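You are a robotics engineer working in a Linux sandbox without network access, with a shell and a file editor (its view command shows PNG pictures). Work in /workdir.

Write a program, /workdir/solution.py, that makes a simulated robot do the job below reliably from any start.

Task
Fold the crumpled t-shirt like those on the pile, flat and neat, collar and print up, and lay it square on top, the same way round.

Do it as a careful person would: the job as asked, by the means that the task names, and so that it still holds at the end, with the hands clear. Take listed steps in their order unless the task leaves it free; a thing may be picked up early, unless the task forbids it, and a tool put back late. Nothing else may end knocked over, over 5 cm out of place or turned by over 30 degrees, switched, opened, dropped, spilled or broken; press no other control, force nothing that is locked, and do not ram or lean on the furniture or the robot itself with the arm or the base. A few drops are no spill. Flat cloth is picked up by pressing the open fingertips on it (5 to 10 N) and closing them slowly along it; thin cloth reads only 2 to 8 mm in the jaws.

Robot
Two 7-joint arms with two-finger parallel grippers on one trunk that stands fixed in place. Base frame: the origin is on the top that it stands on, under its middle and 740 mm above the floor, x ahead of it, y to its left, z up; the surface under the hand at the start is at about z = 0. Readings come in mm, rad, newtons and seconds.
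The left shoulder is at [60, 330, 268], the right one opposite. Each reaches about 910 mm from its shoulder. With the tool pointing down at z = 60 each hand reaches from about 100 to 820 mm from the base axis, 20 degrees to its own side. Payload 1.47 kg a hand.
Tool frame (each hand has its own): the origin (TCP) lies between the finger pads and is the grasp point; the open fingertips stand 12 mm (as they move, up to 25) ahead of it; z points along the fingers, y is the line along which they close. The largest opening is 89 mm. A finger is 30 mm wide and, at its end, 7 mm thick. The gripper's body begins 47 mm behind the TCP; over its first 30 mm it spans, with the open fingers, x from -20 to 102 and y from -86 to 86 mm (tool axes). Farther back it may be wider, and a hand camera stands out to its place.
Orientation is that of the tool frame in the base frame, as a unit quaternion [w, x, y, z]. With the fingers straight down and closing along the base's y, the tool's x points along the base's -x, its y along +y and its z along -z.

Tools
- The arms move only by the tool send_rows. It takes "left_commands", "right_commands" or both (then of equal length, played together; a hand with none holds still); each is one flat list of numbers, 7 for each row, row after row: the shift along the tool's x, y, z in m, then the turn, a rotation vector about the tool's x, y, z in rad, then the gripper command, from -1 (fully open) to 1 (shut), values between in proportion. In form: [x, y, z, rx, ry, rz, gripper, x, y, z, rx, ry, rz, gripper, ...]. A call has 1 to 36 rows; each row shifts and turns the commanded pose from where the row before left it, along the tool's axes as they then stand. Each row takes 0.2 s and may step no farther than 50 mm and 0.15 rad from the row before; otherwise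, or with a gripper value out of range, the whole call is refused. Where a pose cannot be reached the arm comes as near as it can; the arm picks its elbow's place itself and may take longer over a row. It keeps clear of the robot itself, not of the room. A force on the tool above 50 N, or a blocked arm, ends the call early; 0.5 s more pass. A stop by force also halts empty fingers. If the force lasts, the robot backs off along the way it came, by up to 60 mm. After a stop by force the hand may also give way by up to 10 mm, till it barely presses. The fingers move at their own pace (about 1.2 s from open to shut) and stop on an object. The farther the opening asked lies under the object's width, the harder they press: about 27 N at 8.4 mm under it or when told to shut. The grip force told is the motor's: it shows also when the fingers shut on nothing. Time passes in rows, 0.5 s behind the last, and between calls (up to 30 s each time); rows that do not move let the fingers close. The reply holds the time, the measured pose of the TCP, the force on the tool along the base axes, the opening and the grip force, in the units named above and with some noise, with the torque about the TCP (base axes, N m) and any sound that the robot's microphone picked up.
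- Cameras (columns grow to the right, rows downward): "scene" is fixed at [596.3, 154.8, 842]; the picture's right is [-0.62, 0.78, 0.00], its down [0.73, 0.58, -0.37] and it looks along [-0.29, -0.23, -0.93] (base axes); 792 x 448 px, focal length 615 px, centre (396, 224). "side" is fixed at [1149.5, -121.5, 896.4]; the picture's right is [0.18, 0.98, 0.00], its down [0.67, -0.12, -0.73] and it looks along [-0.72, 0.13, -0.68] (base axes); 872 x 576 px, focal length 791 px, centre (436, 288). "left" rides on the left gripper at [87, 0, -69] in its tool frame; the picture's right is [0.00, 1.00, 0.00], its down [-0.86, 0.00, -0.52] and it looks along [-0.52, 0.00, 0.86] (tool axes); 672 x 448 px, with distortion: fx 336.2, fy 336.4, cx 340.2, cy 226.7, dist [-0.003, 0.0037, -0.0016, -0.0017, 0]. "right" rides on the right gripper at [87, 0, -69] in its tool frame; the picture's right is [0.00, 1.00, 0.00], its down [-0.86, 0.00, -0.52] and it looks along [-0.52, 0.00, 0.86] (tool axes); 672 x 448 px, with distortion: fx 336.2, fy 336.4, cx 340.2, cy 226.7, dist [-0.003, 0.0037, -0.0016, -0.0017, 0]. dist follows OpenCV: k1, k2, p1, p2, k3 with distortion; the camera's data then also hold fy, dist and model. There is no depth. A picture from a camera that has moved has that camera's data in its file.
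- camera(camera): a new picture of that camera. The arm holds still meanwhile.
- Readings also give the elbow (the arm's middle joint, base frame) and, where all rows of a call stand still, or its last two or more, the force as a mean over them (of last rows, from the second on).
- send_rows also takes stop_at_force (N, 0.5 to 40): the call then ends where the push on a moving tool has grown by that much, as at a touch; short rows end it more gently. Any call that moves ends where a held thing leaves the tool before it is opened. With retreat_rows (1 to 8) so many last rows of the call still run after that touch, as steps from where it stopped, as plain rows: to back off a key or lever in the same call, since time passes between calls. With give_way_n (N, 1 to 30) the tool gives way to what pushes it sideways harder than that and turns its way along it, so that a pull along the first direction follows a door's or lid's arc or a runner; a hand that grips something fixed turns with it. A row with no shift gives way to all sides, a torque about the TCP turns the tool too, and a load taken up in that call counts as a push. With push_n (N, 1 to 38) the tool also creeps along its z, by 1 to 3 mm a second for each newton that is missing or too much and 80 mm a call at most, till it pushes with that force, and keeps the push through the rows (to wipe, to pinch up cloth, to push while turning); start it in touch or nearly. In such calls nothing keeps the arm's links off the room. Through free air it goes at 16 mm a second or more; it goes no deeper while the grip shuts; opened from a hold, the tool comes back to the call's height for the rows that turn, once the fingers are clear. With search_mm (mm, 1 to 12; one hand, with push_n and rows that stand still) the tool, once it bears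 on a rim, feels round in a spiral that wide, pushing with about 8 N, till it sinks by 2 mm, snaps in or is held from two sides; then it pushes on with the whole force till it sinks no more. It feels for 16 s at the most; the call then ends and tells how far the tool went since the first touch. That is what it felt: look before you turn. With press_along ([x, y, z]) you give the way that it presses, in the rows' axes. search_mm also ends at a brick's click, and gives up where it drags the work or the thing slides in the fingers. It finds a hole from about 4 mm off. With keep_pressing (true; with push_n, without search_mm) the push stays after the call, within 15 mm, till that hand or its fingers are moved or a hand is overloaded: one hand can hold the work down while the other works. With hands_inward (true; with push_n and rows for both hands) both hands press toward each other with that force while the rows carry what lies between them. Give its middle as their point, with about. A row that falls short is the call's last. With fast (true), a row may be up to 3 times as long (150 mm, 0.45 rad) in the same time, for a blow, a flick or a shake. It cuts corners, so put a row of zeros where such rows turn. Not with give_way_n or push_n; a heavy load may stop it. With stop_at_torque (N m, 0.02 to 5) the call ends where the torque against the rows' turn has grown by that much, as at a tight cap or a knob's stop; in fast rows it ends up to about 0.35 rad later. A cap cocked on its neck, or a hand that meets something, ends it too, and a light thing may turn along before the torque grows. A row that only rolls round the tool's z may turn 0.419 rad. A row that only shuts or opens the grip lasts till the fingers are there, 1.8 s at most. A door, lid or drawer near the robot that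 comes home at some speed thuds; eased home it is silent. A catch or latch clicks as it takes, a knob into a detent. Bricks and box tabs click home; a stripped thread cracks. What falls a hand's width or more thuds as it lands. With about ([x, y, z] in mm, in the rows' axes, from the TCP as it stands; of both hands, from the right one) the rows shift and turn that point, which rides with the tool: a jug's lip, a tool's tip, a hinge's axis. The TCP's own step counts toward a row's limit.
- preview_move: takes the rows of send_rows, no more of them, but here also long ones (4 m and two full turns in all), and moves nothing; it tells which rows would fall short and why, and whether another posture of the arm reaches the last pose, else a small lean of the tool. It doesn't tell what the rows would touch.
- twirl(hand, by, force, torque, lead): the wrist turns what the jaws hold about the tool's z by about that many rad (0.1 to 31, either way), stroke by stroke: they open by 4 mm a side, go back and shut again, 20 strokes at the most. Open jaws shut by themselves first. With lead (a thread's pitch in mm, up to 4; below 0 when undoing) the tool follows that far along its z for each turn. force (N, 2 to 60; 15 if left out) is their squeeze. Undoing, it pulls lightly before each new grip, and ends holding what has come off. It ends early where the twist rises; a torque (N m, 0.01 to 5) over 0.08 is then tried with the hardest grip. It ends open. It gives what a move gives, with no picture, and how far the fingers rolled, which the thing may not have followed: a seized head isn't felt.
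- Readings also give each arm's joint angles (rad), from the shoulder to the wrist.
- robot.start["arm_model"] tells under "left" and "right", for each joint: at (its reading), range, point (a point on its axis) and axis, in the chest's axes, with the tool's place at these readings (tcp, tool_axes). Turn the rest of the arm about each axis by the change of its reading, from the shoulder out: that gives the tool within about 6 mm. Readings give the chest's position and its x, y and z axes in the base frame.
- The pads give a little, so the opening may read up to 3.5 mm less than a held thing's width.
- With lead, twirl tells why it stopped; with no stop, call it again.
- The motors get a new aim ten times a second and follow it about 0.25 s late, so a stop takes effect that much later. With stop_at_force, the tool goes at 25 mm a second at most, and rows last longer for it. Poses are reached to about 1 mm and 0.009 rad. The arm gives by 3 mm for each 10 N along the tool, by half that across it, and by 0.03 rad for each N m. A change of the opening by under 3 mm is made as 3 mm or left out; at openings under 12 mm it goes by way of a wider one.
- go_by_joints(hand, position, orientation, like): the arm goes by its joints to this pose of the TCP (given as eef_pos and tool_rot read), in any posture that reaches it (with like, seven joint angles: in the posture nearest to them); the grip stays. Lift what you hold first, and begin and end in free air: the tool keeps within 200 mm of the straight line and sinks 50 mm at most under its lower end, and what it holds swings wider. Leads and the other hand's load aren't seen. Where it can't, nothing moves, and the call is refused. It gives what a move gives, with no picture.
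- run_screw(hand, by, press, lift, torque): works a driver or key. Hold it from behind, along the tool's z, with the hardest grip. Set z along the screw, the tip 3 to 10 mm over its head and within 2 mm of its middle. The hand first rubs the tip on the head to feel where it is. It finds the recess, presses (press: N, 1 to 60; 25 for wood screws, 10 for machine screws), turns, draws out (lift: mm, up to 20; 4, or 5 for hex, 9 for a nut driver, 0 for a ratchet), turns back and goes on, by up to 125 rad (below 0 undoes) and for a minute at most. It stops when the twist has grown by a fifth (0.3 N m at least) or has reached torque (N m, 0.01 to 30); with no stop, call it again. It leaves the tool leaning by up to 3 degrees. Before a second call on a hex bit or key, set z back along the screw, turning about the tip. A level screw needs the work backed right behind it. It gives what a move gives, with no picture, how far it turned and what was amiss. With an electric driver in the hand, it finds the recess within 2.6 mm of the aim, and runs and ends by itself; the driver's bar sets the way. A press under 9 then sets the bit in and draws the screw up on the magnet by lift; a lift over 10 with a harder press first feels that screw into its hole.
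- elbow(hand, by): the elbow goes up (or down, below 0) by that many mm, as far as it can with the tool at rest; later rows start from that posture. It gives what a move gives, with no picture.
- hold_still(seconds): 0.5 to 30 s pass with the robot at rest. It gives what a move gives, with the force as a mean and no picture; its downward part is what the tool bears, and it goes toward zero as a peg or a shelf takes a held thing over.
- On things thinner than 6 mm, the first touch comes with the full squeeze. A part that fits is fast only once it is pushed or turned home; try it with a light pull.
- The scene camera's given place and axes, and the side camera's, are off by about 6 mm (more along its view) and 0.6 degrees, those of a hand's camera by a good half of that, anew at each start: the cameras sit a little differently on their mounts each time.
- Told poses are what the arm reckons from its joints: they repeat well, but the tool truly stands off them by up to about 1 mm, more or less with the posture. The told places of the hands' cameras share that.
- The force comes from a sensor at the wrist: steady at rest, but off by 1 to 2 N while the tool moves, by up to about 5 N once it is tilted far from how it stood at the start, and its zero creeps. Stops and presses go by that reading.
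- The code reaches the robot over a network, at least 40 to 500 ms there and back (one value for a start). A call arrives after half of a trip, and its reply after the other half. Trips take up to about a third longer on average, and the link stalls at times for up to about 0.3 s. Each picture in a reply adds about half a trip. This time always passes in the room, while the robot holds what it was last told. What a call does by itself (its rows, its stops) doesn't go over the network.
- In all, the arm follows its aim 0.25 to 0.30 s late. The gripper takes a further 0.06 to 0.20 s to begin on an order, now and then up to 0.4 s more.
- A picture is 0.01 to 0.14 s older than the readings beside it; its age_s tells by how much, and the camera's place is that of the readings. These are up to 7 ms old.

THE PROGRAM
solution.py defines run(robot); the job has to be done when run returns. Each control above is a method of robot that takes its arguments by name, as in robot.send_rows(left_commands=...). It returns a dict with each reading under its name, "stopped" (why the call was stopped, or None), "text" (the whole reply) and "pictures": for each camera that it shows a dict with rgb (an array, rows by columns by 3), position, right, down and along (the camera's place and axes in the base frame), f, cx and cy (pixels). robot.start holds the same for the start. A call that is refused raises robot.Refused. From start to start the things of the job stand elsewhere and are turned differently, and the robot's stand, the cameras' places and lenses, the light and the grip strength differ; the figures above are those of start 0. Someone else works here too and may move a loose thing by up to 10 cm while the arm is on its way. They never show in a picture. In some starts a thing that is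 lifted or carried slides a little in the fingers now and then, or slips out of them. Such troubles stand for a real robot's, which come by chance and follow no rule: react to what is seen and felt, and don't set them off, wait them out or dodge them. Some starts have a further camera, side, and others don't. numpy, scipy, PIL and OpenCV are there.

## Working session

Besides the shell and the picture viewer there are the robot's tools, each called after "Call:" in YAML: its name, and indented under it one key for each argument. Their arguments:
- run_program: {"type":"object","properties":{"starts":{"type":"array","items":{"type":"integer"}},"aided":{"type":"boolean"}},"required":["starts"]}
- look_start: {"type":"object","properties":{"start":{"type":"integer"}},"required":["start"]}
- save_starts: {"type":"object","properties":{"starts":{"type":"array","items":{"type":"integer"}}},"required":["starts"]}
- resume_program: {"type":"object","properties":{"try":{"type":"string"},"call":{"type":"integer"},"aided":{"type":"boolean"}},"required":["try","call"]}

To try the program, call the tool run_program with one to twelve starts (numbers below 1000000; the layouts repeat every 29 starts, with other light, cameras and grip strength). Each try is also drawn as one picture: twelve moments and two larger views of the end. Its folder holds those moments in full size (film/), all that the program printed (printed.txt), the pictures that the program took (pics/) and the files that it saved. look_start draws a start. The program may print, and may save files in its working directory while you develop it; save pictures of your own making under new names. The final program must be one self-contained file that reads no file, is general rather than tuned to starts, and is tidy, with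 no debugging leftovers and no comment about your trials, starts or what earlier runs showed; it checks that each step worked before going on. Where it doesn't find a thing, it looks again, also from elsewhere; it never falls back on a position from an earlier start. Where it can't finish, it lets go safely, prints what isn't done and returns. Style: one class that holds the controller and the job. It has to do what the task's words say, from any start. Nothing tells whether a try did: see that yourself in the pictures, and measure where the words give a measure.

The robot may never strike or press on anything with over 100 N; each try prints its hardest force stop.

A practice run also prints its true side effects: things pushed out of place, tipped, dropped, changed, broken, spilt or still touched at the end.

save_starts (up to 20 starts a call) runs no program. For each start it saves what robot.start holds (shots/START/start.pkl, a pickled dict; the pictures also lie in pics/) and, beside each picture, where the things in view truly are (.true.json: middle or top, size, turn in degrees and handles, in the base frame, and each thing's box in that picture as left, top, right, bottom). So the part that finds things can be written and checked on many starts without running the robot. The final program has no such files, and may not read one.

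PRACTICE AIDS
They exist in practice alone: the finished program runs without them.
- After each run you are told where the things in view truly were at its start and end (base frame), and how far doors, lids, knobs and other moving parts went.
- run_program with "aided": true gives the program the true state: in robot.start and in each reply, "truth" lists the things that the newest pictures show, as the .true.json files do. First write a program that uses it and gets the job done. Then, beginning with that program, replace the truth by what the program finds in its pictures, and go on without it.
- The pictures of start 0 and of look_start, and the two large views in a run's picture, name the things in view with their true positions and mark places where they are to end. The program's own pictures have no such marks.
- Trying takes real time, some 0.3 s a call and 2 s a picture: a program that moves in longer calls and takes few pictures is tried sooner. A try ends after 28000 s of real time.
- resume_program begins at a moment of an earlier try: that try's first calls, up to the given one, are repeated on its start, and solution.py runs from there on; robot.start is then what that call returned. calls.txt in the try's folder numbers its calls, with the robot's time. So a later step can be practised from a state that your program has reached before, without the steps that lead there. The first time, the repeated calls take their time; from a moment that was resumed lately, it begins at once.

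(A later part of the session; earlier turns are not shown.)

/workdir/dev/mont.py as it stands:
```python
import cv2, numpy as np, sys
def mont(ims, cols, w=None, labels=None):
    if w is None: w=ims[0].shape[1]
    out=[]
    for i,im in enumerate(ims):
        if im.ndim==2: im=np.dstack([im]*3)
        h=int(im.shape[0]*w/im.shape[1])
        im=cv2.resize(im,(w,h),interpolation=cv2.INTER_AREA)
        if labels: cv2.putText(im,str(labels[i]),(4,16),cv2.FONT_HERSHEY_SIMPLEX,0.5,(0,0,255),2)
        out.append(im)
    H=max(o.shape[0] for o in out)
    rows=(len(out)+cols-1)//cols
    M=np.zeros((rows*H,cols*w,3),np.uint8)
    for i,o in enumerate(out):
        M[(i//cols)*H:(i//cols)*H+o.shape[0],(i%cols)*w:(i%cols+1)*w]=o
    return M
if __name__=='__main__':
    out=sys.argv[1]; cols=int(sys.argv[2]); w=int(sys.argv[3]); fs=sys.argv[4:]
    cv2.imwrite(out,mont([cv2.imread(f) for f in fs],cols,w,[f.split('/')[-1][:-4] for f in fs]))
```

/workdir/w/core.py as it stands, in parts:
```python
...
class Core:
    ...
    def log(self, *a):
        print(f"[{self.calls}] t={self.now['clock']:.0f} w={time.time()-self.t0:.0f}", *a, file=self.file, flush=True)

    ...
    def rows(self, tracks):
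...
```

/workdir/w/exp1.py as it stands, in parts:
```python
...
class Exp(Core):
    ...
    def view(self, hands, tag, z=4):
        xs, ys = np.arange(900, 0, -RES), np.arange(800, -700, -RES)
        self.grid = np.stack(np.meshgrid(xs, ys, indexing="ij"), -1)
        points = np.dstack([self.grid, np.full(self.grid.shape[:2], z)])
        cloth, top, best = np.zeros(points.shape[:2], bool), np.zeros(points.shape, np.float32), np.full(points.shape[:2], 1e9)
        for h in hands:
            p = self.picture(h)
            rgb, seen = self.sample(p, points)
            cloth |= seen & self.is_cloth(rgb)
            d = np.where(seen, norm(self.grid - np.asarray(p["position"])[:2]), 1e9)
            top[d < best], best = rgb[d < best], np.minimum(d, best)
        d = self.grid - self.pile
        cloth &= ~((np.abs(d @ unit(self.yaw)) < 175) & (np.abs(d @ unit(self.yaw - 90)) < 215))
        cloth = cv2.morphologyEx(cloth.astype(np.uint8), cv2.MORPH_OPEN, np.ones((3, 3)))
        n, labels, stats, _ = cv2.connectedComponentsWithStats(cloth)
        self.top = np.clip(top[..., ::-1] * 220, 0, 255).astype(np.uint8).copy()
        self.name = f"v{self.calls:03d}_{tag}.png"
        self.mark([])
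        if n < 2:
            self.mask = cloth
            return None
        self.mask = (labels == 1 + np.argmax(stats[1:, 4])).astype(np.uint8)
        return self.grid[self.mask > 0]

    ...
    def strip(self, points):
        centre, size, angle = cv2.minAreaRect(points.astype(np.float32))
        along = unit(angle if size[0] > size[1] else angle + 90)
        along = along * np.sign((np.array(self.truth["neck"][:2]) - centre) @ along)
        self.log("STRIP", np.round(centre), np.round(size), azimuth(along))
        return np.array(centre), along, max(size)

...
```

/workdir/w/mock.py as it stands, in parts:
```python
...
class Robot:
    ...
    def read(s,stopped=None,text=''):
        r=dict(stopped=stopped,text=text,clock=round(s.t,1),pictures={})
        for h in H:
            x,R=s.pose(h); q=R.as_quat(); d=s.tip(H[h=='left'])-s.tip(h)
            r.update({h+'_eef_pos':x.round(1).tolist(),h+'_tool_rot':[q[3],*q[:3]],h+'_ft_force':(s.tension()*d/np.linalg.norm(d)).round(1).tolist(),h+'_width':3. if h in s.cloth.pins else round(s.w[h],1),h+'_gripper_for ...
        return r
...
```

```bash
cd /workdir; ls runs/010_start58/pics | tr '\n' ' '; cat runs/010_start58/pics/$(ls runs/010_start58/pics | grep left.json | sed -n 3p); cat > dev/ortho.py <<'E'
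import json,cv2,numpy as np,sys,glob
def load(f):
    j=json.load(open(f[:-4]+'.json'))
    j['rgb']=cv2.imread(f)[...,::-1].copy()
    return j
def project(p,points):
    d=points-np.asarray(p['position']); depth=np.maximum(d@np.asarray(p['along']),1e-3)
    x,y=d@np.asarray(p['right'])/depth,d@np.asarray(p['down'])/depth
    k1,k2,p1,p2,k3=p.get('dist',(0,)*5); r2=np.minimum(x*x+y*y,4); s=1+k1*r2+k2*r2**2+k3*r2**3
    x,y=x*s+2*p1*x*y+p2*(r2+2*x*x),y*s+p1*(r2+2*y*y)+2*p2*x*y
    return x*p['f']+p['cx'],y*p.get('fy',p['f'])+p['cy']
def ortho(p,x0,x1,y0,y1,res=1.0,z=3,grid=True):
    xs,ys=np.arange(x1,x0,-res),np.arange(y1,y0,-res)
    G=np.stack(np.meshgrid(xs,ys,indexing='ij'),-1); P=np.dstack([G,np.full(G.shape[:2],z)])
    u,v=project(p,P); im=cv2.remap(p['rgb'],u.astype('f'),v.astype('f'),cv2.INTER_CUBIC)[...,::-1].copy()
    im=(255*(im/255.)**0.7).astype(np.uint8)
    if grid:
        for x in range(int(np.ceil(x0/100))*100,int(x1),100):
            r=int((x1-x)/res); cv2.line(im,(0,r),(12,r),(0,0,255)); cv2.putText(im,str(x),(14,r+4),0,0.4,(0,0,255))
        for y in range(int(np.ceil(y0/100))*100,int(y1),100):
            c=int((y1-y)/res); cv2.line(im,(c,0),(c,12),(0,0,255)); cv2.putText(im,str(y),(c-12,24),0,0.4,(0,0,255))
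    return im
E
```

```text
000_left.json 000_left.png 000_right.json 000_right.png 000_scene.json 000_scene.png 000_side.json 000_side.png 004_left.json 004_left.png 005_right.json 005_right.png 011_right.json 011_right.png 012_side.json 012_side.png 015_right.json 015_right.png 019_right.json 019_right.png 023_left.json 023_left.png 024_side.json 024_side.png 027_left.json 027_left.png 031_left.json 031_left.png 036_side.json 036_side.png 039_left.json 039_left.png 040_right.json 040_right.png 045_left.json 045_left.png 049_side.json 049_side.png 054_side.json 054_side.png 061_left.json 061_left.png 062_right.json 062_right.png 063_side.json 063_side.png 067_left.json 067_left.png 068_right.json 068_right.png 070_side.json 070_side.png 076_left.json 076_left.png 077_right.json 077_right.png 079_side.json 079_side.png 083_left.json 083_left.png 084_right.json 084_right.png 086_side.json 086_side.png 089_side.json 089_side.png 093_left.json 093_left.png 094_right.json 094_right.png 098_left.json 098_left.png 099_right.json 099_right.png 102_side.json 102_side.png 104_side.json 104_side.png 108_left.json 108_left.png 110_right.json 110_right.png 111_side.json 111_side.png 115_left.json 115_left.png 116_right.json 116_right.png 118_side.json 118_side.png 120_side.json 120_side.png 123_side.json 123_side.png 125_side.json 125_side.png 131_left.json 131_left.png 132_right.json 132_right.png 133_side.json 133_side.png 137_left.json 137_left.png 141_left.json 141_left.png 144_left.json 144_left.png 146_side.json 146_side.png 152_left.json 152_left.png 153_right.json 153_right.png 154_side.json 154_side.png {"position": [373.5, 418.3, 594.5], "right": [-0.9884, -0.1519, 0.0055], "down": [-0.0961, 0.5966, -0.7968], "along": [0.1177, -0.7881, -0.6043], "f": 336.2, "cx": 340.2, "cy":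 226.7, "fy": 336.4, "dist": [-0.003, 0.0037, -0.0016, -0.0017, 0], "model": "radial", "age_s": 0.051}
```

```bash
cd /workdir; cat > /tmp/m.py <<'E'
import sys; sys.path.insert(0,'/workdir/dev')
from ortho import *
a=ortho(load('runs/010_start58/pics/062_right.png'),250,800,-450,100)
b=ortho(load('runs/010_start58/pics/045_left.png'),150,700,-400,250)
cv2.imwrite('/tmp/o.png',np.hstack([a,b]))
E
python3 /tmp/m.py; grep "truth" runs/010_start58/log.txt | sed -n 11,18p; ls runs/010_start55/pics | grep png | tr '\n' ' '; ls runs/010_start52/pics | grep png | tr '\n' ' '
```

```text
[23] t=62 w=740    truth left [[547, -189, 2], [503, -450, 1], [454, -569, 327], [455, -160, 1]] [426, -486, 20] 0.18
[27] t=73 w=982    truth side [[491, 98, 10], [505, -333, 33], [495, -414, 497], [497, 237, 496]] [467, -95, 386] 0.13
[29] t=78 w=1063    truth left [[579, 108, 2], [599, -334, 2], [285, -404, 148], [286, 229, 148]] [261, -94, 20] 0.54
[30] t=78 w=1075    truth right [[579, 108, 2], [599, -334, 2], [285, -405, 148], [286, 229, 149]] [264, -94, 20] 0.54
[34] t=87 w=1217    truth left [[577, 109, 2], [600, -335, 2], [285, -405, 148], [288, 174, 4]] [240, -152, 2] 0.54
[37] t=101 w=1460    truth side [[578, 100, 2], [612, -322, 2], [285, -405, 148], [288, 174, 4]] [240, -152, 2] 0.54
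[41] t=112 w=1602    truth side [[523, 164, 350], [503, 139, 531], [483, -334, 662], [462, -37, 96]] [484, -314, 330] 0.1
[46] t=126 w=1756    truth left [[455, 248, 26], [344, 128, 15], [339, -334, 35], [757, -48, 7]] [495, -309, 2] 0.6
000_left.png 000_right.png 000_scene.png 000_side.png 004_left.png 005_right.png 011_right.png 012_side.png 015_right.png 019_right.png 023_left.png 024_side.png 027_left.png 031_left.png 036_side.png 039_left.png 040_right.png 045_right.png 049_side.png 054_side.png 060_left.png 061_right.png 063_side.png 067_left.png 068_right.png 070_side.png 077_left.png 078_right.png 079_side.png 083_left.png 084_right.png 086_side.png 088_side.png 091_side.png 096_left.png 097_right.png 098_side.png 102_left.png 103_right.png 105_side.png 107_side.png 110_side.png 112_side.png 116_left.png 117_right.png 118_side.png 124_left.png 126_side.png 131_left.png 132_right.png 133_side.png 000_left.png 000_right.png 000_scene.png 000_side.png 004_left.png 005_right.png 011_right.png 012_side.png 015_right.png 019_right.png 023_left.png 024_side.png 027_left.png 031_left.png 036_side.png 039_left.png 040_right.png 045_right.png 049_side.png 054_side.png 060_left.png 061_right.png 062_side.png 067_left.png 068_right.png 070_side.png 076_left.png 078_right.png 079_side.png 083_left.png 084_right.png 086_side.png 089_side.png 093_left.png 094_right.png 098_left.png 099_right.png 101_side.png 104_side.png 108_left.png 109_right.png 110_side.png 114_left.png 115_right.png 118_side.png 120_side.png 122_side.png 124_side.png 129_left.png 130_right.png 131_side.png 136_left.png 138_side.png 143_left.png 144_right.png 146_side.png 
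```

View /tmp/o.png

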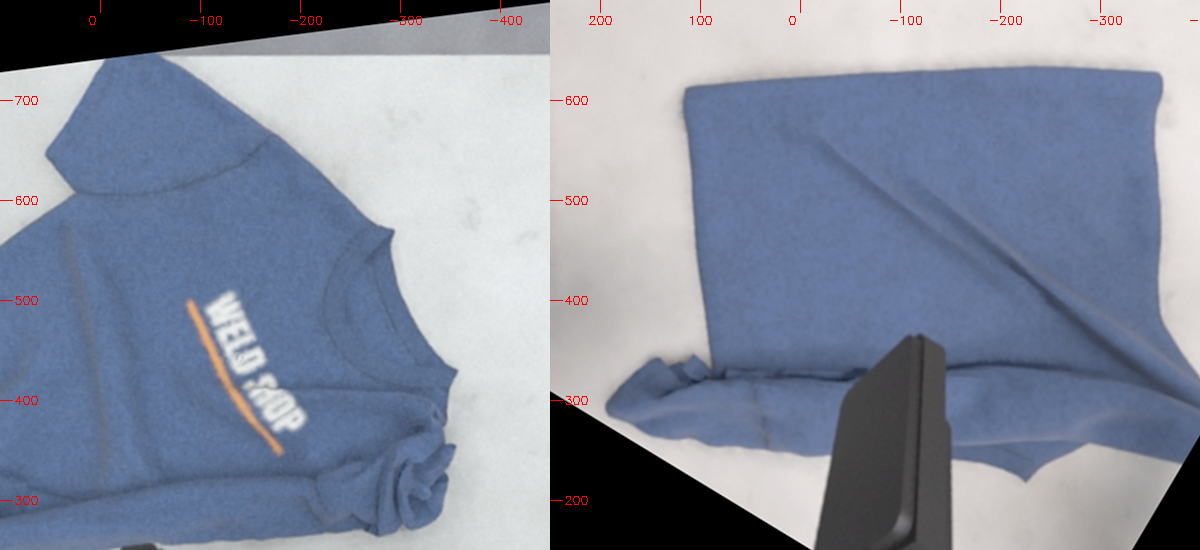

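```bash
cd /workdir; cat > /tmp/m.py <<'E'
import sys; sys.path.insert(0,'/workdir/dev')
from ortho import *
a=ortho(load('runs/010_start55/pics/045_right.png'),150,700,-550,150)
b=ortho(load('runs/010_start52/pics/078_right.png'),150,700,-550,150)
c=ortho(load('runs/010_start52/pics/076_left.png'),150,700,-400,300)
d=ortho(load('runs/010_start52/pics/045_right.png'),150,700,-550,150)
cv2.imwrite('/tmp/o.png',np.vstack([np.hstack([a,d]),np.hstack([c,b])]))
E
python3 /tmp/m.py
```

```text
(no output)
```

View /tmp/o.png

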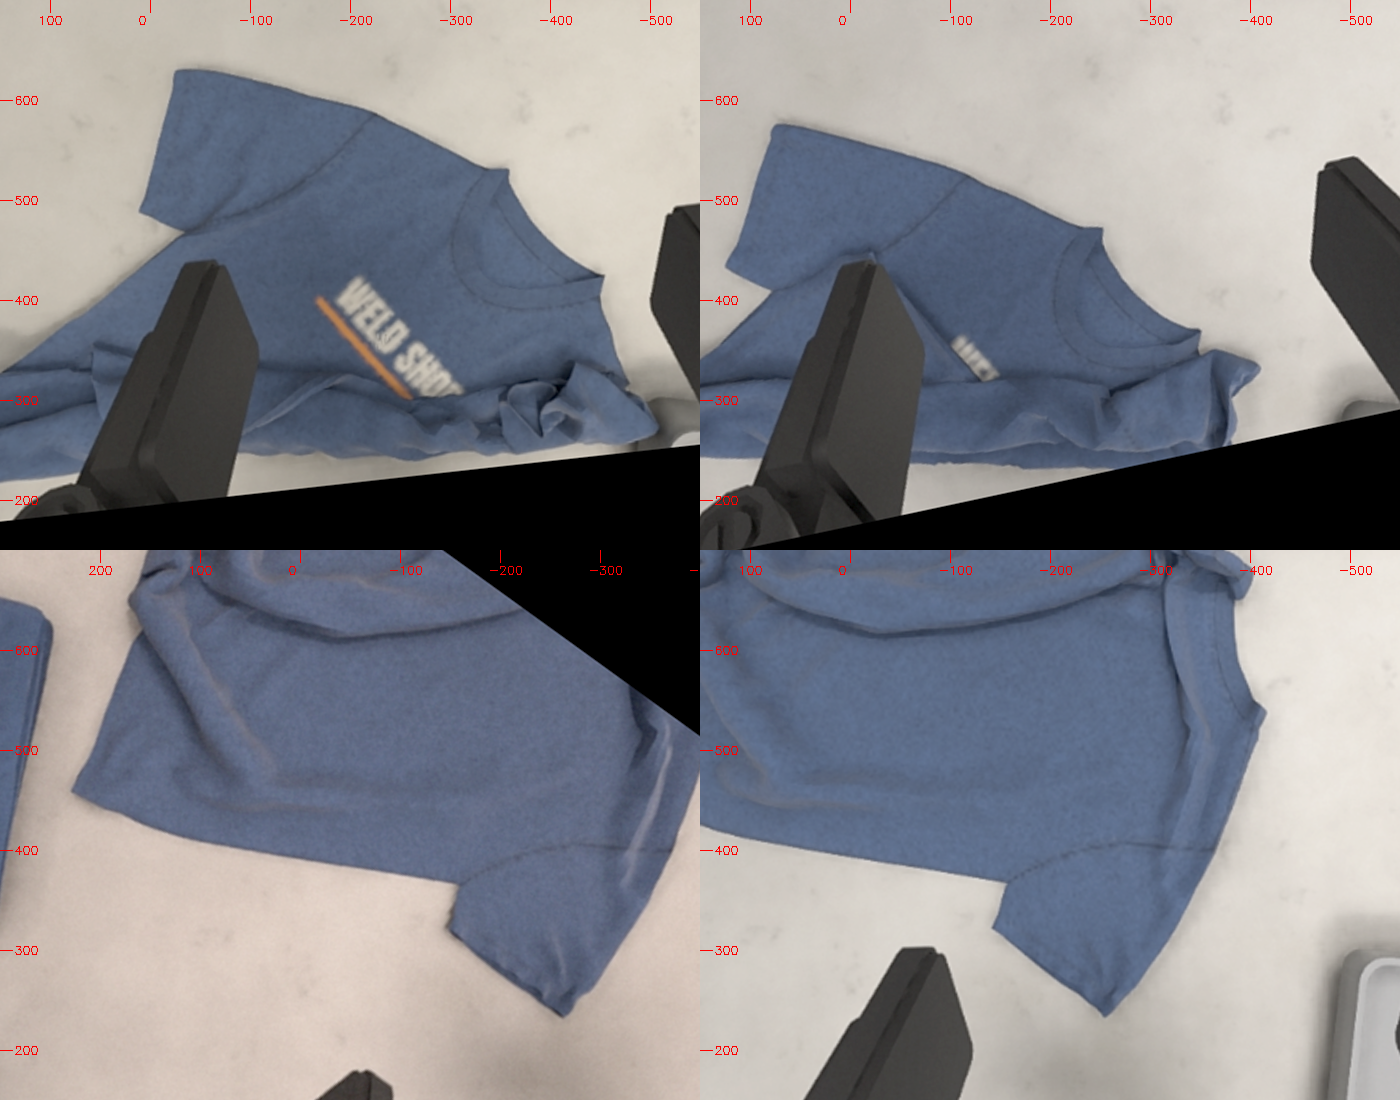

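```bash
cd /workdir; python3 -c "
import json,numpy as np
L=json.load(open('dev/layouts.json'))
print(type(L), (L[0] if isinstance(L,list) else list(L.items())[0]))
for k,l in (enumerate(L) if isinstance(L,list) else L.items()):
    print(k,{a:(np.round(b).astype(int).tolist() if not isinstance(b,(str,dict)) else b) for a,b in l.items()})
"; ls dev; ls shots | tr '\n' ' '; cat w/mock.py
```

```text
<class 'dict'> ('0', {'ang': 0, 'edge': 744.0, 'pile': [494.0, 420.0], 'yaw': 92.0, 'heap': [550.0, 38.0]})
0 {'ang': 0, 'edge': 744, 'pile': [494, 420], 'yaw': 92, 'heap': [550, 38]}
1 {'ang': 45, 'edge': 350, 'pile': [483, 410], 'yaw': 35, 'heap': [224, 40]}
2 {'ang': 45, 'edge': 602, 'pile': [717, 341], 'yaw': 56, 'heap': [558, -30]}
3 {'ang': 45, 'edge': 552, 'pile': [699, 350], 'yaw': 28, 'heap': [491, 13]}
4 {'ang': 45, 'edge': 494, 'pile': [600, 359], 'yaw': 49, 'heap': [417, -45]}
5 {'ang': 45, 'edge': 546, 'pile': [603, 247], 'yaw': 42, 'heap': [479, -3]}
6 {'ang': 45, 'edge': 450, 'pile': [628, 328], 'yaw': 39, 'heap': [401, 161]}
7 {'ang': 45, 'edge': 396, 'pile': [573, 362], 'yaw': 46, 'heap': [309, 87]}
8 {'ang': 45, 'edge': 550, 'pile': [637, 283], 'yaw': 31, 'heap': [414, -42]}
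9 {'ang': 45, 'edge': 546, 'pile': [800, 375], 'yaw': 62, 'heap': [482, 129]}
10 {'ang': 45, 'edge': 450, 'pile': [578, 318], 'yaw': 61, 'heap': [337, 7]}
11 {'ang': 45, 'edge': 448, 'pile': [674, 444], 'yaw': 50, 'heap': [490, 159]}
12 {'ang': 45, 'edge': 398, 'pile': [560, 492], 'yaw': 58, 'heap': [372, 159]}
13 {'ang': 0, 'edge': 710, 'pile': [414, 477], 'yaw': 76, 'heap': [485, 84]}
14 {'ang': 45, 'edge': 598, 'pile': [668, 319], 'yaw': 42, 'heap': [474, -108]}
15 {'ang': 45, 'edge': 500, 'pile': [674, 364], 'yaw': 40, 'heap': [439, 32]}
16 {'ang': 45, 'edge': 500, 'pile': [765, 330], 'yaw': 50, 'heap': [516, 56]}
17 {'ang': 0, 'edge': 746, 'pile': [492, 332], 'yaw': 94, 'heap': [554, 35]}
18 {'ang': 90, 'edge': 446, 'pile': [636, -207], 'yaw': 7, 'heap': [178, -164]}
19 {'ang': 45, 'edge': 446, 'pile': [453, 282], 'yaw': 45, 'heap': [268, -35]}
20 {'ang': 45, 'edge': 394, 'pile': [416, 274], 'yaw': 48, 'heap': [248, -7]}
21 {'ang': 45, 'edge': 598, 'pile': [608, 197], 'yaw': 54, 'heap': [458, -142]}
22 {'ang': 45, 'edge': 448, 'pile': [652, 377], 'yaw': 52, 'heap': [431, 83]}
23 {'ang': 0, 'edge': 752, 'pile': [479, 420], 'yaw': 77, 'heap': [535, -49]}
24 {'ang': 45, 'edge': 596, 'pile': [626, 220], 'yaw': 45, 'heap': [490, -72]}
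25 {'ang': 0, 'edge': 758, 'pile': [493, 323], 'yaw': 81, 'heap': [546, -119]}
26 {'ang': 0, 'edge': 746, 'pile': [401, 357], 'yaw': 82, 'heap': [550, -45]}
27 {'ang': 45, 'edge': 548, 'pile': [745, 385], 'yaw': 58, 'heap': [550, 91]}
28 {'ang': 45, 'edge': 596, 'pile': [640, 315], 'yaw': 40, 'heap': [439, -20]}
base.py
e1.py
e2.py
e3.py
geo.py
kin.py
layouts.json
m.png
m_scene.png
m_side.png
m_top.png
mont.py
ortho.py
sides.py
t1.py
t2.py
t3.py
top.txt
0 1 10 11 12 13 14 15 16 17 18 19 2 20 21 22 23 24 25 26 27 28 29 3 30 31 4 42 46 5 52 54 55 58 6 7 75 8 81 83 9 """Kinematic robot + single-layer PBD cloth, for logic tests only."""
import sys, os, json, pickle, numpy as np, cv2
from scipy.spatial.transform import Rotation as Rot
exec(open('/workdir/dev/kin.py').read())
H=('left','right')
OUT=np.array([(228,0),(228,420),(262,405),(308,534),(205,600),(85,640),(0,622)],float)
def inside(poly,P): return np.array([cv2.pointPolygonTest(poly.astype(np.float32),(float(p[0]),float(p[1])),True) for p in P])
class Cloth:
    def __init__(s,c,rng):
        poly=np.vstack([OUT,(OUT*[-1,1])[-2::-1]]); s.poly=poly
        xs=np.r_[-308,-266,np.linspace(-228,228,13),266,308]; ys=np.linspace(0,640,17)
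        G=np.stack(np.meshgrid(xs,ys,indexing='ij'),-1); d=inside(poly,G.reshape(-1,2)).reshape(G.shape[:2]); ok=d>-14
        idx=-np.ones(ok.shape,int); idx[ok]=np.arange(ok.sum()); s.uv=G[ok]
        s.groups=[]
        for (di,dj,k) in ((1,0,1),(0,1,1),(1,1,.5),(1,-1,.5),(2,0,.03),(0,2,.03)):
            E={}
            for i in range(len(xs)):
                for j in range(len(ys)):
                    a,b=i+di,j+dj
                    if 0<=a<len(xs) and 0<=b<len(ys) and ok[i,j] and ok[a,b]: E.setdefault(((i//max(di,1)) if di else (j//dj))%2,[]).append((idx[i,j],idx[a,b]))
            for e in E.values():
                e=np.array(e); s.groups.append((e[:,0],e[:,1],np.linalg.norm(s.uv[e[:,0]]-s.uv[e[:,1]],axis=1),k))
        T=[]
        for i in range(len(xs)-1):
            for j in range(len(ys)-1):
                q=[v for v in (idx[i,j],idx[i+1,j],idx[i+1,j+1],idx[i,j+1]) if v>=0]
                if len(q)>=3: T.append(q[:3])
                if len(q)==4: T.append([q[0],q[2],q[3]])
        s.T=np.array(T)
        u=s.uv-[0,320]; a=rng.uniform(0,6.28); R=np.array([[np.cos(a),-np.sin(a)],[np.sin(a),np.cos(a)]])
        tri=lambda x,p: np.abs((x+p/2)%(2*p)-p)-p/2
        f=np.c_[tri(u[:,0]+rng.uniform(-80,80),170),tri(u[:,1]+rng.uniform(-80,80),190)]
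        s.x=np.c_[f@R.T+c,2+rng.uniform(0.3,1,len(u))*np.maximum(0,100-0.8*np.linalg.norm(f,axis=1))]; s.v=s.x*0; s.pins={}; s.quiet=99
        near=lambda p:int(np.argmin(np.linalg.norm(s.uv-p,axis=1)))
        s.marks=[near(p) for p in ((228,0),(-228,0),(-308,534),(308,534),(0,622))]
    def step(s,dt,tips,floor):
        if not s.pins and s.quiet>12: return
        x0=s.x.copy(); s.v[:,2]-=9810*dt*0.35; s.v*=0.85; x=s.x+s.v*dt
        f=floor(x0); f=np.where(x0[:,2]<f-45,-1e4,f)
        for it in range(5):
            for h,(ii,off,geo) in s.pins.items():
                d=x-tips[h]; n=np.linalg.norm(d,axis=1)+1e-9; x=tips[h]+d*np.minimum(1,geo/n)[:,None]
            for a,b,l,k in s.groups:
                d=x[b]-x[a]; n=np.sqrt((d*d).sum(1))+1e-9; c=d*(k*0.5*(1-l/n))[:,None]; x[a]+=c; x[b]-=c
                for h,(ii,off,geo) in s.pins.items(): x[ii]=tips[h]+off
            pen=f+2-x[:,2]; m=pen>0; x[m,2]=f[m]+2
            t=x[m,:2]-x0[m,:2]; n=np.linalg.norm(t,axis=1)+1e-9; x[m,:2]-=t*np.minimum(1,1.5*np.minimum(pen[m],3)/n)[:,None]
        s.v=(x-x0)/dt; s.x=x; s.quiet=0 if s.pins else s.quiet+1
class Refused(Exception): pass
class Robot:
    Refused=Refused
    def __init__(s,n,seed=0):
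        st=pickle.load(open(f'/workdir/shots/{n}/start.pkl','rb')); s.st=st; s.L=json.load(open('/workdir/dev/layouts.json'))[str(n%29)]
        s.arm={h:Arm(st,h) for h in H}; s.q={h:np.array(st[h+'_joint angles']) for h in H}; s.w={h:89. for h in H}; s.t=0; s.n=0; s.short=[]
        s.cloth=Cloth(np.array(s.L['heap']),np.random.default_rng(seed+n))
        a=np.radians(90 if s.L['ang']==0 else 45 if s.L['ang']==45 else 0); s.u=np.array([np.cos(a),np.sin(a)]); s.v=np.array([s.u[1],-s.u[0]])
        a=np.radians(s.L['yaw']); s.pu=np.array([np.cos(a),np.sin(a)]); s.pv=np.array([s.pu[1],-s.pu[0]]); s.pc=np.array(s.L['pile'],float)
        s.start=dict(st); s.start.update(s.read()); s.start['truth']=s.truth()
        s.start['pictures']={c:s.render(c) for c in st['pictures']}
    def floor(s,x):
        d=x[:,:2]-s.pc; m=np.minimum(143-np.abs(d@s.pu),186-np.abs(d@s.pv))
        return np.where(x[:,:2]@s.v>s.L['edge'],-740,np.clip(m+20,0,20)*2)
    def pose(s,h): x,X,_,_=s.arm[h].fk(s.q[h]); return x,Rot.from_matrix(X)
    def tip(s,h): x,R=s.pose(h); return x+R.apply([0,0,24])
    def tension(s):
        p=s.cloth.pins
        if len(p)<2: return 0
        return max(0,np.linalg.norm(s.tip('left')-s.tip('right'))-np.linalg.norm(s.cloth.uv[p['left'][0][0]]-s.cloth.uv[p['right'][0][0]])-10)*0.3
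    def read(s,stopped=None,text=''):
        r=dict(stopped=stopped,text=text,clock=round(s.t,1),pictures={})
        for h in H:
            x,R=s.pose(h); q=R.as_quat(); d=s.tip(H[h=='left'])-s.tip(h)
            r.update({h+'_eef_pos':x.round(1).tolist(),h+'_tool_rot':[q[3],*q[:3]],h+'_ft_force':(s.tension()*d/np.linalg.norm(d)).round(1).tolist(),h+'_width':3. if h in s.cloth.pins else round(s.w[h],1),h+'_gripper_force':0,h+'_joint angles':s.q[h].tolist(),h+'_elbow':s.arm[h].fk(s.q[h])[2][3].tolist()})
        return r
    def truth(s):
        x=s.cloth.x[s.cloth.marks]
        return [dict(name='blue work t-shirt',centre=s.cloth.x.mean(0).tolist(),own_corners=x[:4].tolist(),neck=x[4].tolist(),lies_open=0),dict(name='folded blue t-shirt',centre=[*s.pc,29],yaw=s.L['yaw'])]
    def advance(s,old,n=5):
        new={h:s.tip(h) for h in H}
        for k in range(1,n+1): s.cloth.step(0.04,{h:old[h]+(new[h]-old[h])*k/n for h in H},s.floor)
        s.t+=0.04*n
    def setgrip(s,h,g):
        w=44.5*(1-g); c=s.cloth
        if w<1 and s.w[h]>=1:
            t=s.tip(h); d=np.linalg.norm(c.x-t,axis=1); ii=np.argsort(d); ii=ii[d[ii]<max(d.min()+4,22)]
            if d.min()<34: c.pins[h]=(ii,(c.x[ii]-t)*0.8,np.min([np.linalg.norm(c.uv-c.uv[i],axis=1) for i in ii],0)+d[ii].max()); c.quiet=0
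        if w>8: c.pins.pop(h,None)
        s.w[h]=w
    def send_rows(s,left_commands=None,right_commands=None,stop_at_force=None,push_n=None,fast=False,dry=False,**kw):
        C={h:np.array(c).reshape(-1,7) for h,c in zip(H,(left_commands,right_commands)) if c is not None}; N={len(c) for c in C.values()}; m=3 if fast else 1
        if len(N)!=1 or not 1<=max(N)<=36: raise Refused('rows %s'%N)
        for c in C.values():
            if not dry and (np.linalg.norm(c[:,:3],axis=1).max()>0.05*m or np.linalg.norm(c[:,3:6],axis=1).max()>0.15*m) or np.abs(c[:,6]).max()>1 or not np.isfinite(c).all(): raise Refused('step')
        P={h:s.pose(h) for h in C}; text=''; stopped=None; T0=s.tension(); q0=dict(s.q)
        if push_n:
            for h in C:
                t=s.tip(h); P[h]=(P[h][0]+[0,0,max(s.floor(t[None])[0]+3-t[2],-60)],P[h][1])
        for k in range(max(N)):
            old={h:s.tip(h) for h in H}
            for h,c in C.items():
                x,R=P[h]; P[h]=(x+R.apply(c[k,:3]*1000),R*Rot.from_rotvec(c[k,3:6]))
                s.q[h],e=s.arm[h].ik(*P[h],s.q[h]+0.2*(s.arm[h].seed(P[h][0])-s.q[h])*[1,0,1,0,0,0,0],iters=30,margin=0.0)
                if e>0.02: text+=f'{h} hand out of reach row {k} {e:.2f} {s.q[h].round(2)}\n'
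                if dry: continue
                s.setgrip(h,c[k,6]); t=s.tip(h)
                if t[2]<s.floor(t[None])[0]-6: stopped='force'; text+='hit'
            if text and not dry: s.short.append(text)
            if dry:
                if text: break
                continue
            s.advance(old)
            if s.tension()-T0>(stop_at_force or 50): stopped='force'
            if text or stopped: break
        if dry: s.q=q0; return dict(text=text or 'every row is in reach',stopped=None)
        s.advance({h:s.tip(h) for h in H},12); s.n+=1
        return s.read(stopped,text)
    def preview_move(s,**kw): return s.send_rows(dry=True,**kw)
    def go_by_joints(s,hand,position,orientation,like=None):
        w,x,y,z=orientation; q,e=s.arm[hand].ik(np.array(position),Rot.from_quat([x,y,z,w]),like if like is not None else s.q[hand],iters=150)
        if e>0.02: raise Refused('cannot reach')
        old={h:s.tip(h) for h in H}; s.q[hand]=q; s.advance(old,75); s.n+=1; return s.read()
    def hold_still(s,seconds): s.advance({h:s.tip(h) for h in H},int(seconds*25)); s.n+=1; return s.read()
    def render(s,c):
        if c not in s.st['pictures']: raise Refused('no camera')
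        p=dict(s.st['pictures'][c]); p.pop('dist',None)
        if c in H:
            x,R=s.pose(c); p.update(position=x+R.apply([87,0,-69]),right=R.apply([0,1,0]),down=R.apply([-.857,0,-.515]),along=R.apply([-.515,0,.857]))
        M=np.array([p['right'],p['down'],p['along']]); o=np.array(p['position']); h,w=p['rgb'].shape[:2]
        U,V=np.meshgrid(np.arange(w),np.arange(h)); D=np.dstack([(U-p['cx'])/p['f'],(V-p['cy'])/p.get('fy',p['f']),np.ones((h,w))])@M
        hit=lambda z:(o+D*((z-o[2])/np.minimum(D[...,2:],-1e-3)))[...,:2]
        im=np.full((h,w,3),(120,117,120),np.uint8); g=hit(0); im[(g@s.v<s.L['edge'])&(g@s.v>s.L['edge']-850)&(np.abs(g@s.u)<1200)]=(215,212,205)
        for z in (2,20,40):
            g=hit(z)-s.pc; a,b=g@s.pu,g@s.pv; im[(np.abs(a)<143)&(np.abs(b)<186)]=(55,80,125) if z==40 else (35,50,80)
        im[(np.abs(a)<85)&(np.abs(b+5)<22)]=(225,225,225); im[(np.abs(a)<100)&(np.abs(b-35)<7)]=(220,130,70)
        cl=s.cloth; Y=(cl.x-o)@M.T; px=np.c_[Y[:,0]/Y[:,2]*p['f']+p['cx'],Y[:,1]/Y[:,2]*p.get('fy',p['f'])+p['cy']]
        X=cl.x[cl.T]; n=np.cross(X[:,1]-X[:,0],X[:,2]-X[:,0]); front=(n*(o-X[:,0])).sum(1)>0; uv=cl.uv[cl.T].mean(1)
        for i in np.argsort(X[:,:,2].mean(1)-np.abs(uv[:,0])*0.01+uv[:,1]*0.01):
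            if Y[cl.T[i],2].min()<30: continue
            col=(55,80,125)
            if front[i] and abs(uv[i,0])<80 and 440<uv[i,1]<480: col=(225,225,225)
            if front[i] and abs(uv[i,0])<100 and 420<uv[i,1]<440: col=(220,130,70)
            cv2.fillConvexPoly(im,(px[cl.T[i]]*8).astype(np.int32),col,cv2.LINE_AA,3)
        if c in H:
            for sg in (-1,1):
                k=s.w[c]/89; cv2.fillConvexPoly(im,np.array([(340+sg*145*k,284),(340+sg*(145*k+35),284),(340+sg*(200*k+120),448),(340+sg*190*k,448),(340+sg*130*k,345)],np.int32),(35,33,30))
        p['rgb']=im; return p
    def camera(s,camera):
        p=s.render(camera); s.n+=1; cv2.imwrite(f'pics/{s.n:03d}_{camera}.png',p['rgb'][...,::-1]); s.t+=0.2
        return dict(pictures={camera:p},truth=s.truth(),stopped=None,text='')
if __name__=='__main__':
    src=open(sys.argv[1]).read()
    for n in sys.argv[2:]:
        d=f'/workdir/w/mock/{n}'; os.system(f'rm -rf {d}; mkdir -p {d}/pics'); os.chdir(d)
        r=Robot(int(n)); g={'__name__':'solution'}; exec(compile(src,sys.argv[1],'exec'),g); g['run'](r)
        d=r.cloth.x[:,:2]-r.pc; a,b=d@r.pu,d@r.pv
        print('==',n,'t=%.0f'%r.t,'u %.0f..%.0f v %.0f..%.0f'%(a.min(),a.max(),b.min(),b.max()),'short',r.short[:3],flush=True)
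```

```bash
cd /workdir; cat > /tmp/m.py <<'E'
import sys; sys.path.insert(0,'/workdir/dev')
from ortho import *
from mont import mont
import pickle
L=json.load(open('dev/layouts.json'))
ims=[]
for n in range(29):
    st=pickle.load(open(f'shots/{n}/start.pkl','rb')); l=L[str(n)]
    ang=np.radians({0:90,45:45,90:0}[l['ang']]); a=np.array([np.cos(ang),np.sin(ang)]); b=np.array([a[1],-a[0]])
    bs,as_=np.arange(800,-500,-5.),np.arange(1050,-900,-5.)
    G=bs[:,None,None]*b+as_[None,:,None]*a; P=np.dstack([G,np.zeros(G.shape[:2])])
    im=np.zeros(G.shape[:2]+(3,),np.uint8)
    for c in ('left','right','scene','side'):
        if c not in st['pictures']: continue
        p=st['pictures'][c]; u,v=project(p,P); h,w=p['rgb'].shape[:2]
        ok=(u>0)&(u<w-1)&(v>0)&(v<h-1)&((P-p['position'])@np.array(p['along'])>50)
        if c in('left','right'): ok&=v<280
        im[ok]=cv2.remap(p['rgb'],u.astype('f'),v.astype('f'),1)[...,::-1][ok]
    px=lambda q:(int((1050-q@a)/5),int((800-q@b)/5))
    for q,r in (((60,330),63),((60,-330),63),((0,0),45)): cv2.circle(im,px(np.array(q)),int(r/5),(0,0,255),2)
    cv2.line(im,(0,int((800-l['edge'])/5)),(500,int((800-l['edge'])/5)),(0,255,0))
    y=np.radians(l['yaw']); u=np.array([np.cos(y),np.sin(y)]); v=np.array([u[1],-u[0]]); c=np.array(l['pile'])
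    cv2.polylines(im,[np.array([px(c+u*143*i+v*186*j) for i,j in ((1,1),(1,-1),(-1,-1),(-1,1))])],True,(0,255,255),1)
    ims.append(im)
cv2.imwrite('/tmp/o.png',mont(ims,5,390,list(range(29))))
E
python3 /tmp/m.py
```

```text
(no output)
```

View /tmp/o.png

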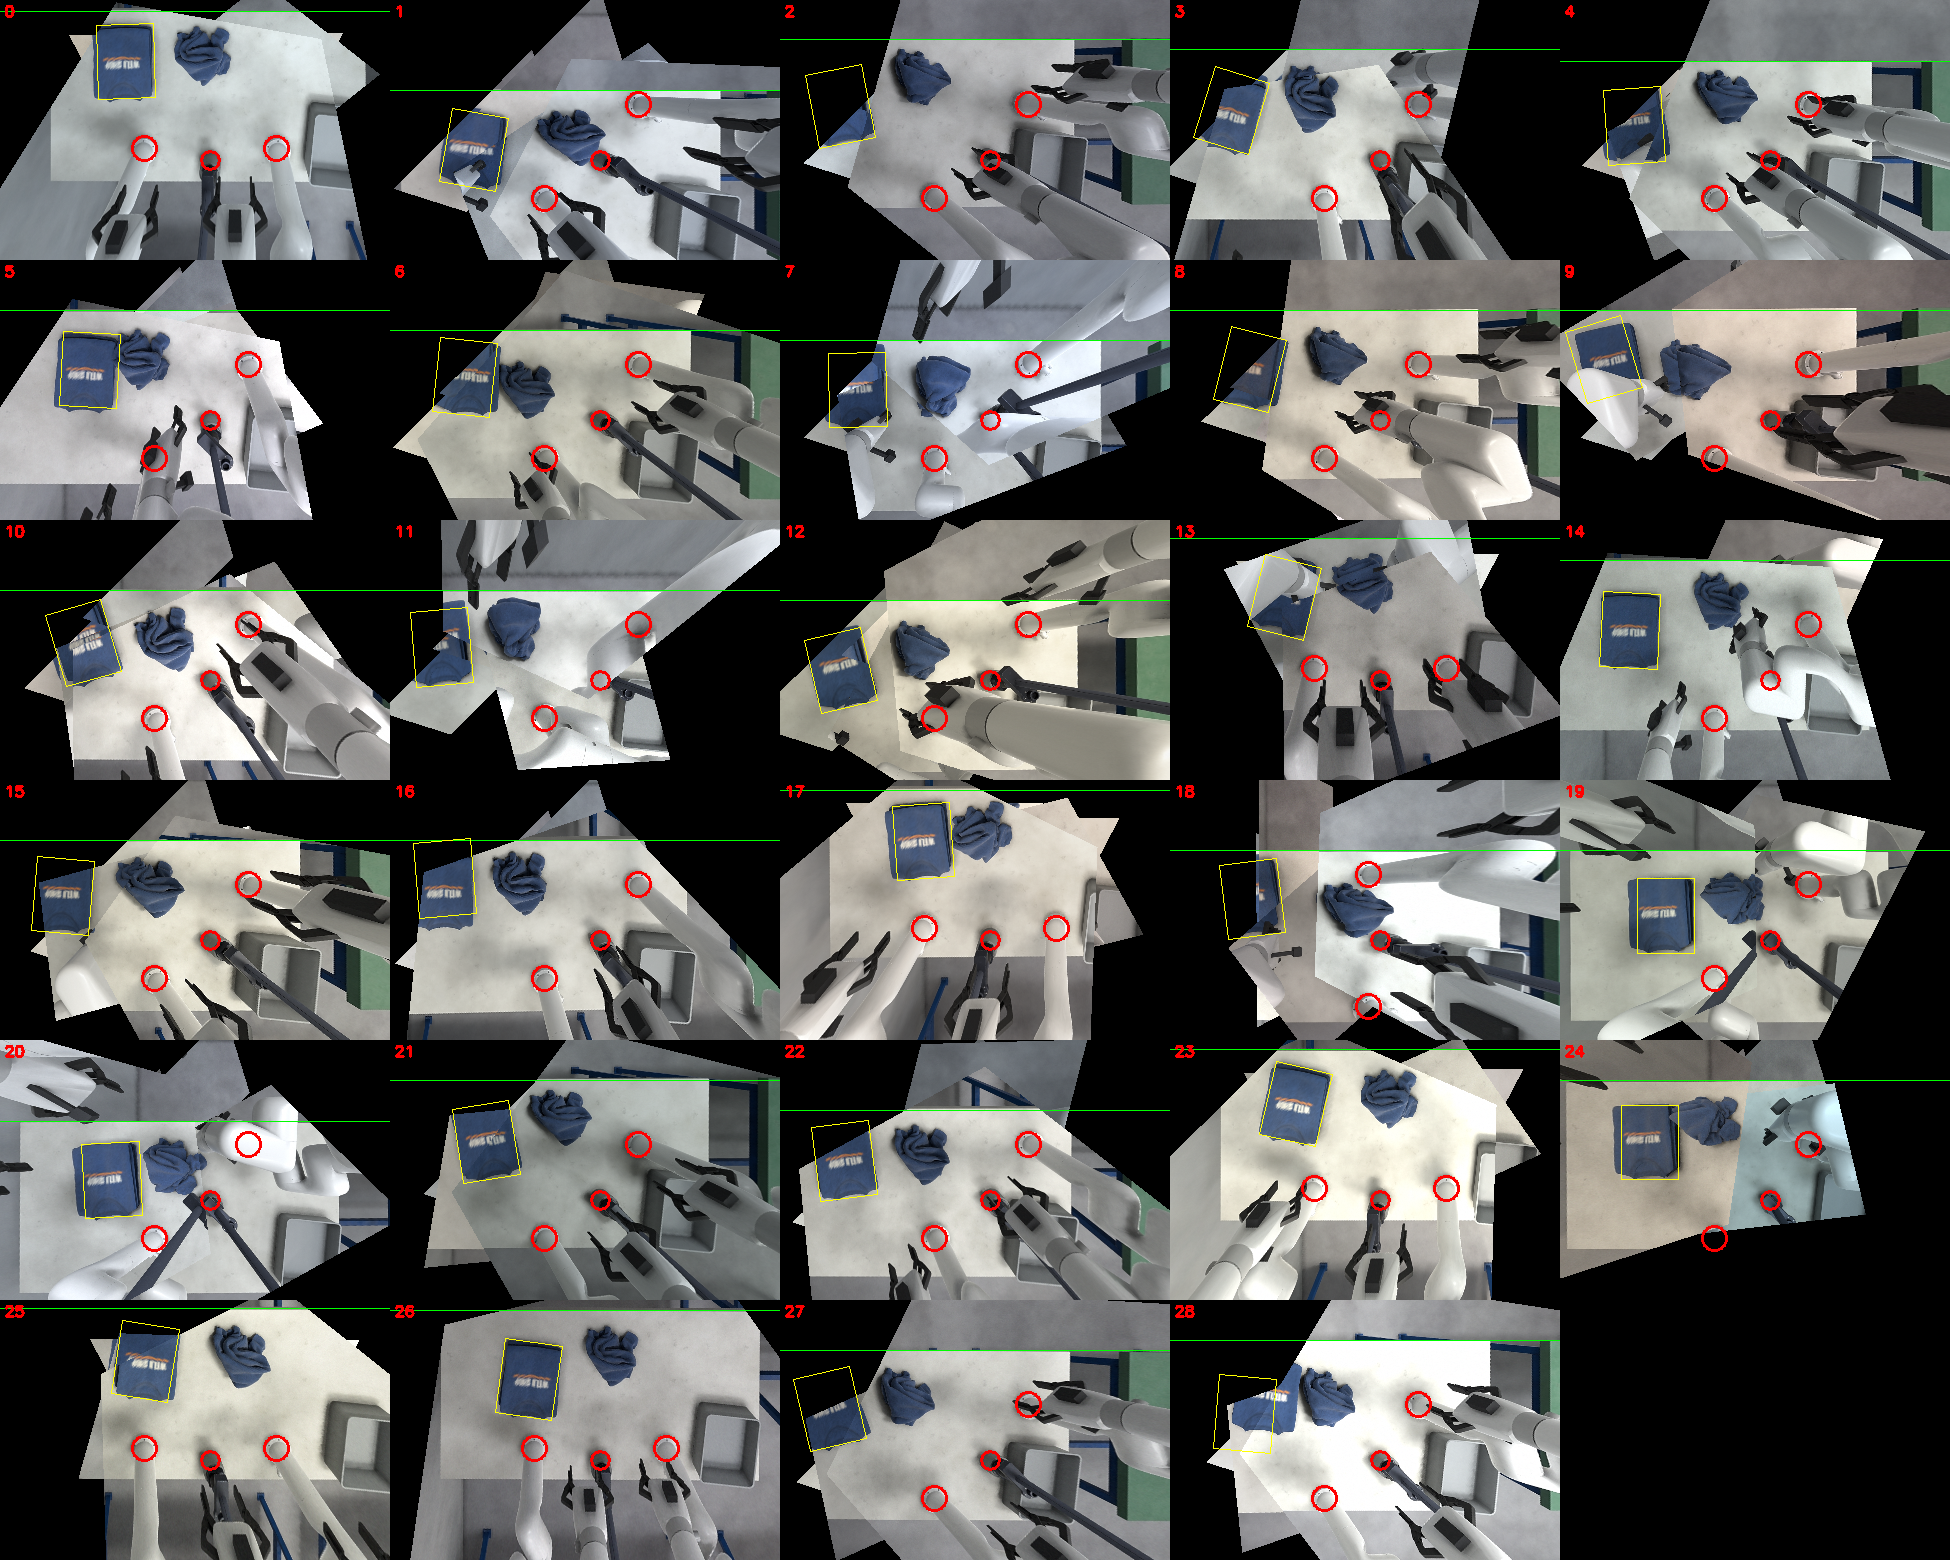

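```bash
cd /workdir; cat > /tmp/m.py <<'E'
import re,ast
for s in (0,58,42,52,81,46,55,26,23,17,13):
    L=open(f'runs/010_start{s}/log.txt').read().split('\n')
    V=ast.literal_eval(L[0].split('variant ')[1]); out=[]
    for i,l in enumerate(L):
        if ' PINCH' in l and 'EMPTY' not in l:
            hs=re.findall(r"'(left|right)'",l); rows=[m for m in L[i+1:i+12] if 'send_rows' in m]
            if len(rows)<3: continue
            g=lambda m,h:re.search(r'\|%s \[([^]]*)\] w=([\d.]+)'%h[0],m)
            t=[float(re.search(r't=(\d+)',m).group(1)) for m in rows[:2]]
            out.append('/'.join(f"{g(rows[1],h).group(2)}>{g(rows[2],h).group(2)}@{g(rows[1],h).group(1).split(',')[2].strip()}" for h in hs)+f'({t[1]-t[0]:.0f}s)')
    print(s,V['way'],'w',V['w'],'f',V['f'],'edge',V['edge'],' '.join(out))
E
python3 /tmp/m.py
```

```text
0 S w 42 f 7 edge False 4.5>4.5@3(5s) 8.8>5.1@4(10s) 2.4>2.4@13(8s) 3.2>3.2@2/3.5>3.5@3(10s) 8.8>3.5@3/3.5>3.5@3(13s) 2.4>2.4@9/3.5>3.5@5(5s) 2.4>2.4@46(6s)
58 T w 50 f 7 edge True 4.4>4.4@3(4s) 4.1>4.1@3(5s) 8.2>4.8@12(10s) 4.1>3.7@4/3.7>3.7@4(10s) 2.7>2.7@2/3.7>3.7@4(6s) 4.1>4.1@3/3.1>2.7@10(8s) 6.1>5.4@7/3.7>3.7@8(10s) 0.0>63.6@0(4s)
42 T w 30 f 10 edge False 7.7>7.7@3(9s) 6.4>4.4@3(9s) 7.3>3.5@3(10s) 5.3>3.3@7/5.5>2.9@3(13s) 1.5>1.5@4/4.8>2.4@5(9s) 5.5>1.5@4/5.5>2.4@3(9s) 7.3>5.9@10/4.8>2.0@3(9s) 0.0>43.1@44(6s)
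52 T w 56 f 10 edge False 3.9>3.9@3(6s) 8.1>5.3@4(9s) 3.9>3.9@3(4s) 5.9>5.3@5/3.6>3.6@3(6s) 3.6>3.6@3/3.9>3.9@3(7s) 3.6>3.6@5/3.6>3.6@3(6s) 6.7>6.4@6/6.4>4.5@6(10s) 7.6>6.4@13(6s)
81 S w 30 f 7 edge True 6.8>6.8@4(10s) 4.7>4.7@4(4s) 7.1>7.1@8(5s) 2.5>2.5@3/2.5>2.5@4(10s) 2.8>2.8@3/1.6>1.6@5(4s) 8.1>3.7@8/2.5>2.5@5(14s) 8.1>2.5@45(9s)
46 T w 42 f 7 edge False 6.0>6.0@4(9s) 4.0>4.0@5(4s) 7.6>6.8@6(9s) 2.8>2.8@11/2.8>2.8@7(10s) 7.6>3.2@4/3.2>3.2@4(9s) 2.8>2.8@3/4.0>3.6@7(5s) 2.8>2.8@9/8.0>4.0@13(13s) 0.0>55.6@42(10s)
55 S w 70 f 5 edge False 7.2>7.2@4(9s) 7.6>4.9@4(9s) 4.0>4.0@3(9s) 7.6>7.6@7/4.9>4.9@4(10s) 4.9>4.0@4/4.0>4.0@3(6s) 7.6>7.2@13/4.0>4.0@3(7s) 8.5>7.6@52(7s)
26 T w 42 f 10 edge True 6.8>6.8@2(9s) 5.9>5.9@6(4s) 3.6>3.6@3(5s) 3.6>3.2@4/3.6>3.6@3(5s) 5.2>4.9@4/3.6>3.6@3(5s)
23 T w 56 f 7 edge True 4.0>4.0@3(4s) 7.6>4.0@3(9s) 6.8>6.5@6(9s)
17 T w 56 f 10 edge False 3.6>3.6@5(5s) 6.8>6.8@5(9s) 8.0>8.0@3(9s) 4.0>4.0@3(5s) 4.4>4.0@8(5s)
13 S w 56 f 7 edge False 8.5>8.5@6(9s) 2.3>2.0@4(5s)
```

```bash
cd /workdir; cat > /tmp/m.py <<'E'
import sys; sys.path.insert(0,'/workdir/dev')
from ortho import *
import pickle
ims=[]
for s,f in ((0,'004_left'),(13,'004_left'),(17,'004_left'),(55,'004_left'),(42,'004_left'),(46,'004_left')):
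    T=[t for g in glob.glob(f'shots/{s}/**/*.true.json',recursive=True) for t in (lambda j:j if isinstance(j,list) else j.get('things',j))(json.load(open(g))) if 'folded' in t['name']]
    T={tuple(t['centre']):t for t in T}.values(); T=sorted(T,key=lambda t:-t['centre'][2]); print(s,[(t['centre'],t['yaw'],t['size']) for t in T])
    t=T[0]; p=load(f'runs/010_start{s}/pics/{f}.png'); y=np.radians(t['yaw']); u=np.array([np.cos(y),np.sin(y)]); v=np.array([u[1],-u[0]])
    bs,as_=np.arange(230,-230,-1.),np.arange(200,-200,-1.)
    G=np.array(t['centre'][:2])+bs[:,None,None]*v+as_[None,:,None]*u; P=np.dstack([G,np.full(G.shape[:2],40.)])
    U,V=project(p,P); im=cv2.remap(p['rgb'],U.astype('f'),V.astype('f'),cv2.INTER_CUBIC)[...,::-1].copy()
    cv2.rectangle(im,(200-143,230-186),(200+143,230+186),(0,0,255)); cv2.drawMarker(im,(200,230),(0,255,0)); ims.append(im); print(p['position'])
cv2.imwrite('/tmp/o.png',np.vstack([np.hstack(ims[:3]),np.hstack(ims[3:])]))
E
python3 /tmp/m.py
```

```text
0 [([494.0, 420.0, 29.0], 92.0, [286.0, 372.0, 20.0])]
[399.9, 229.1, 643.6]
13 [([416.0, 470.0, 29.0], 78.0, [286.0, 372.0, 20.0]), ([414.0, 477.0, 9.0], 76.0, [286.0, 372.0, 20.0])]
[399.9, 229.8, 644.0]
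17 [([497.0, 332.0, 29.0], 97.0, [286.0, 372.0, 20.0]), ([492.0, 332.0, 9.0], 94.0, [286.0, 372.0, 20.0])]
[399.2, 229.4, 644.0]
55 [([406.0, 343.0, 29.0], 84.0, [286.0, 372.0, 20.0]), ([401.0, 357.0, 9.0], 82.0, [286.0, 372.0, 20.0])]
[399.0, 230.2, 643.9]
42 [([416.0, 470.0, 29.0], 78.0, [286.0, 372.0, 20.0]), ([414.0, 477.0, 9.0], 76.0, [286.0, 372.0, 20.0])]
[399.4, 230.0, 644.2]
46 [([497.0, 332.0, 29.0], 97.0, [286.0, 372.0, 20.0]), ([492.0, 332.0, 9.0], 94.0, [286.0, 372.0, 20.0])]
[398.1, 230.0, 643.8]
```

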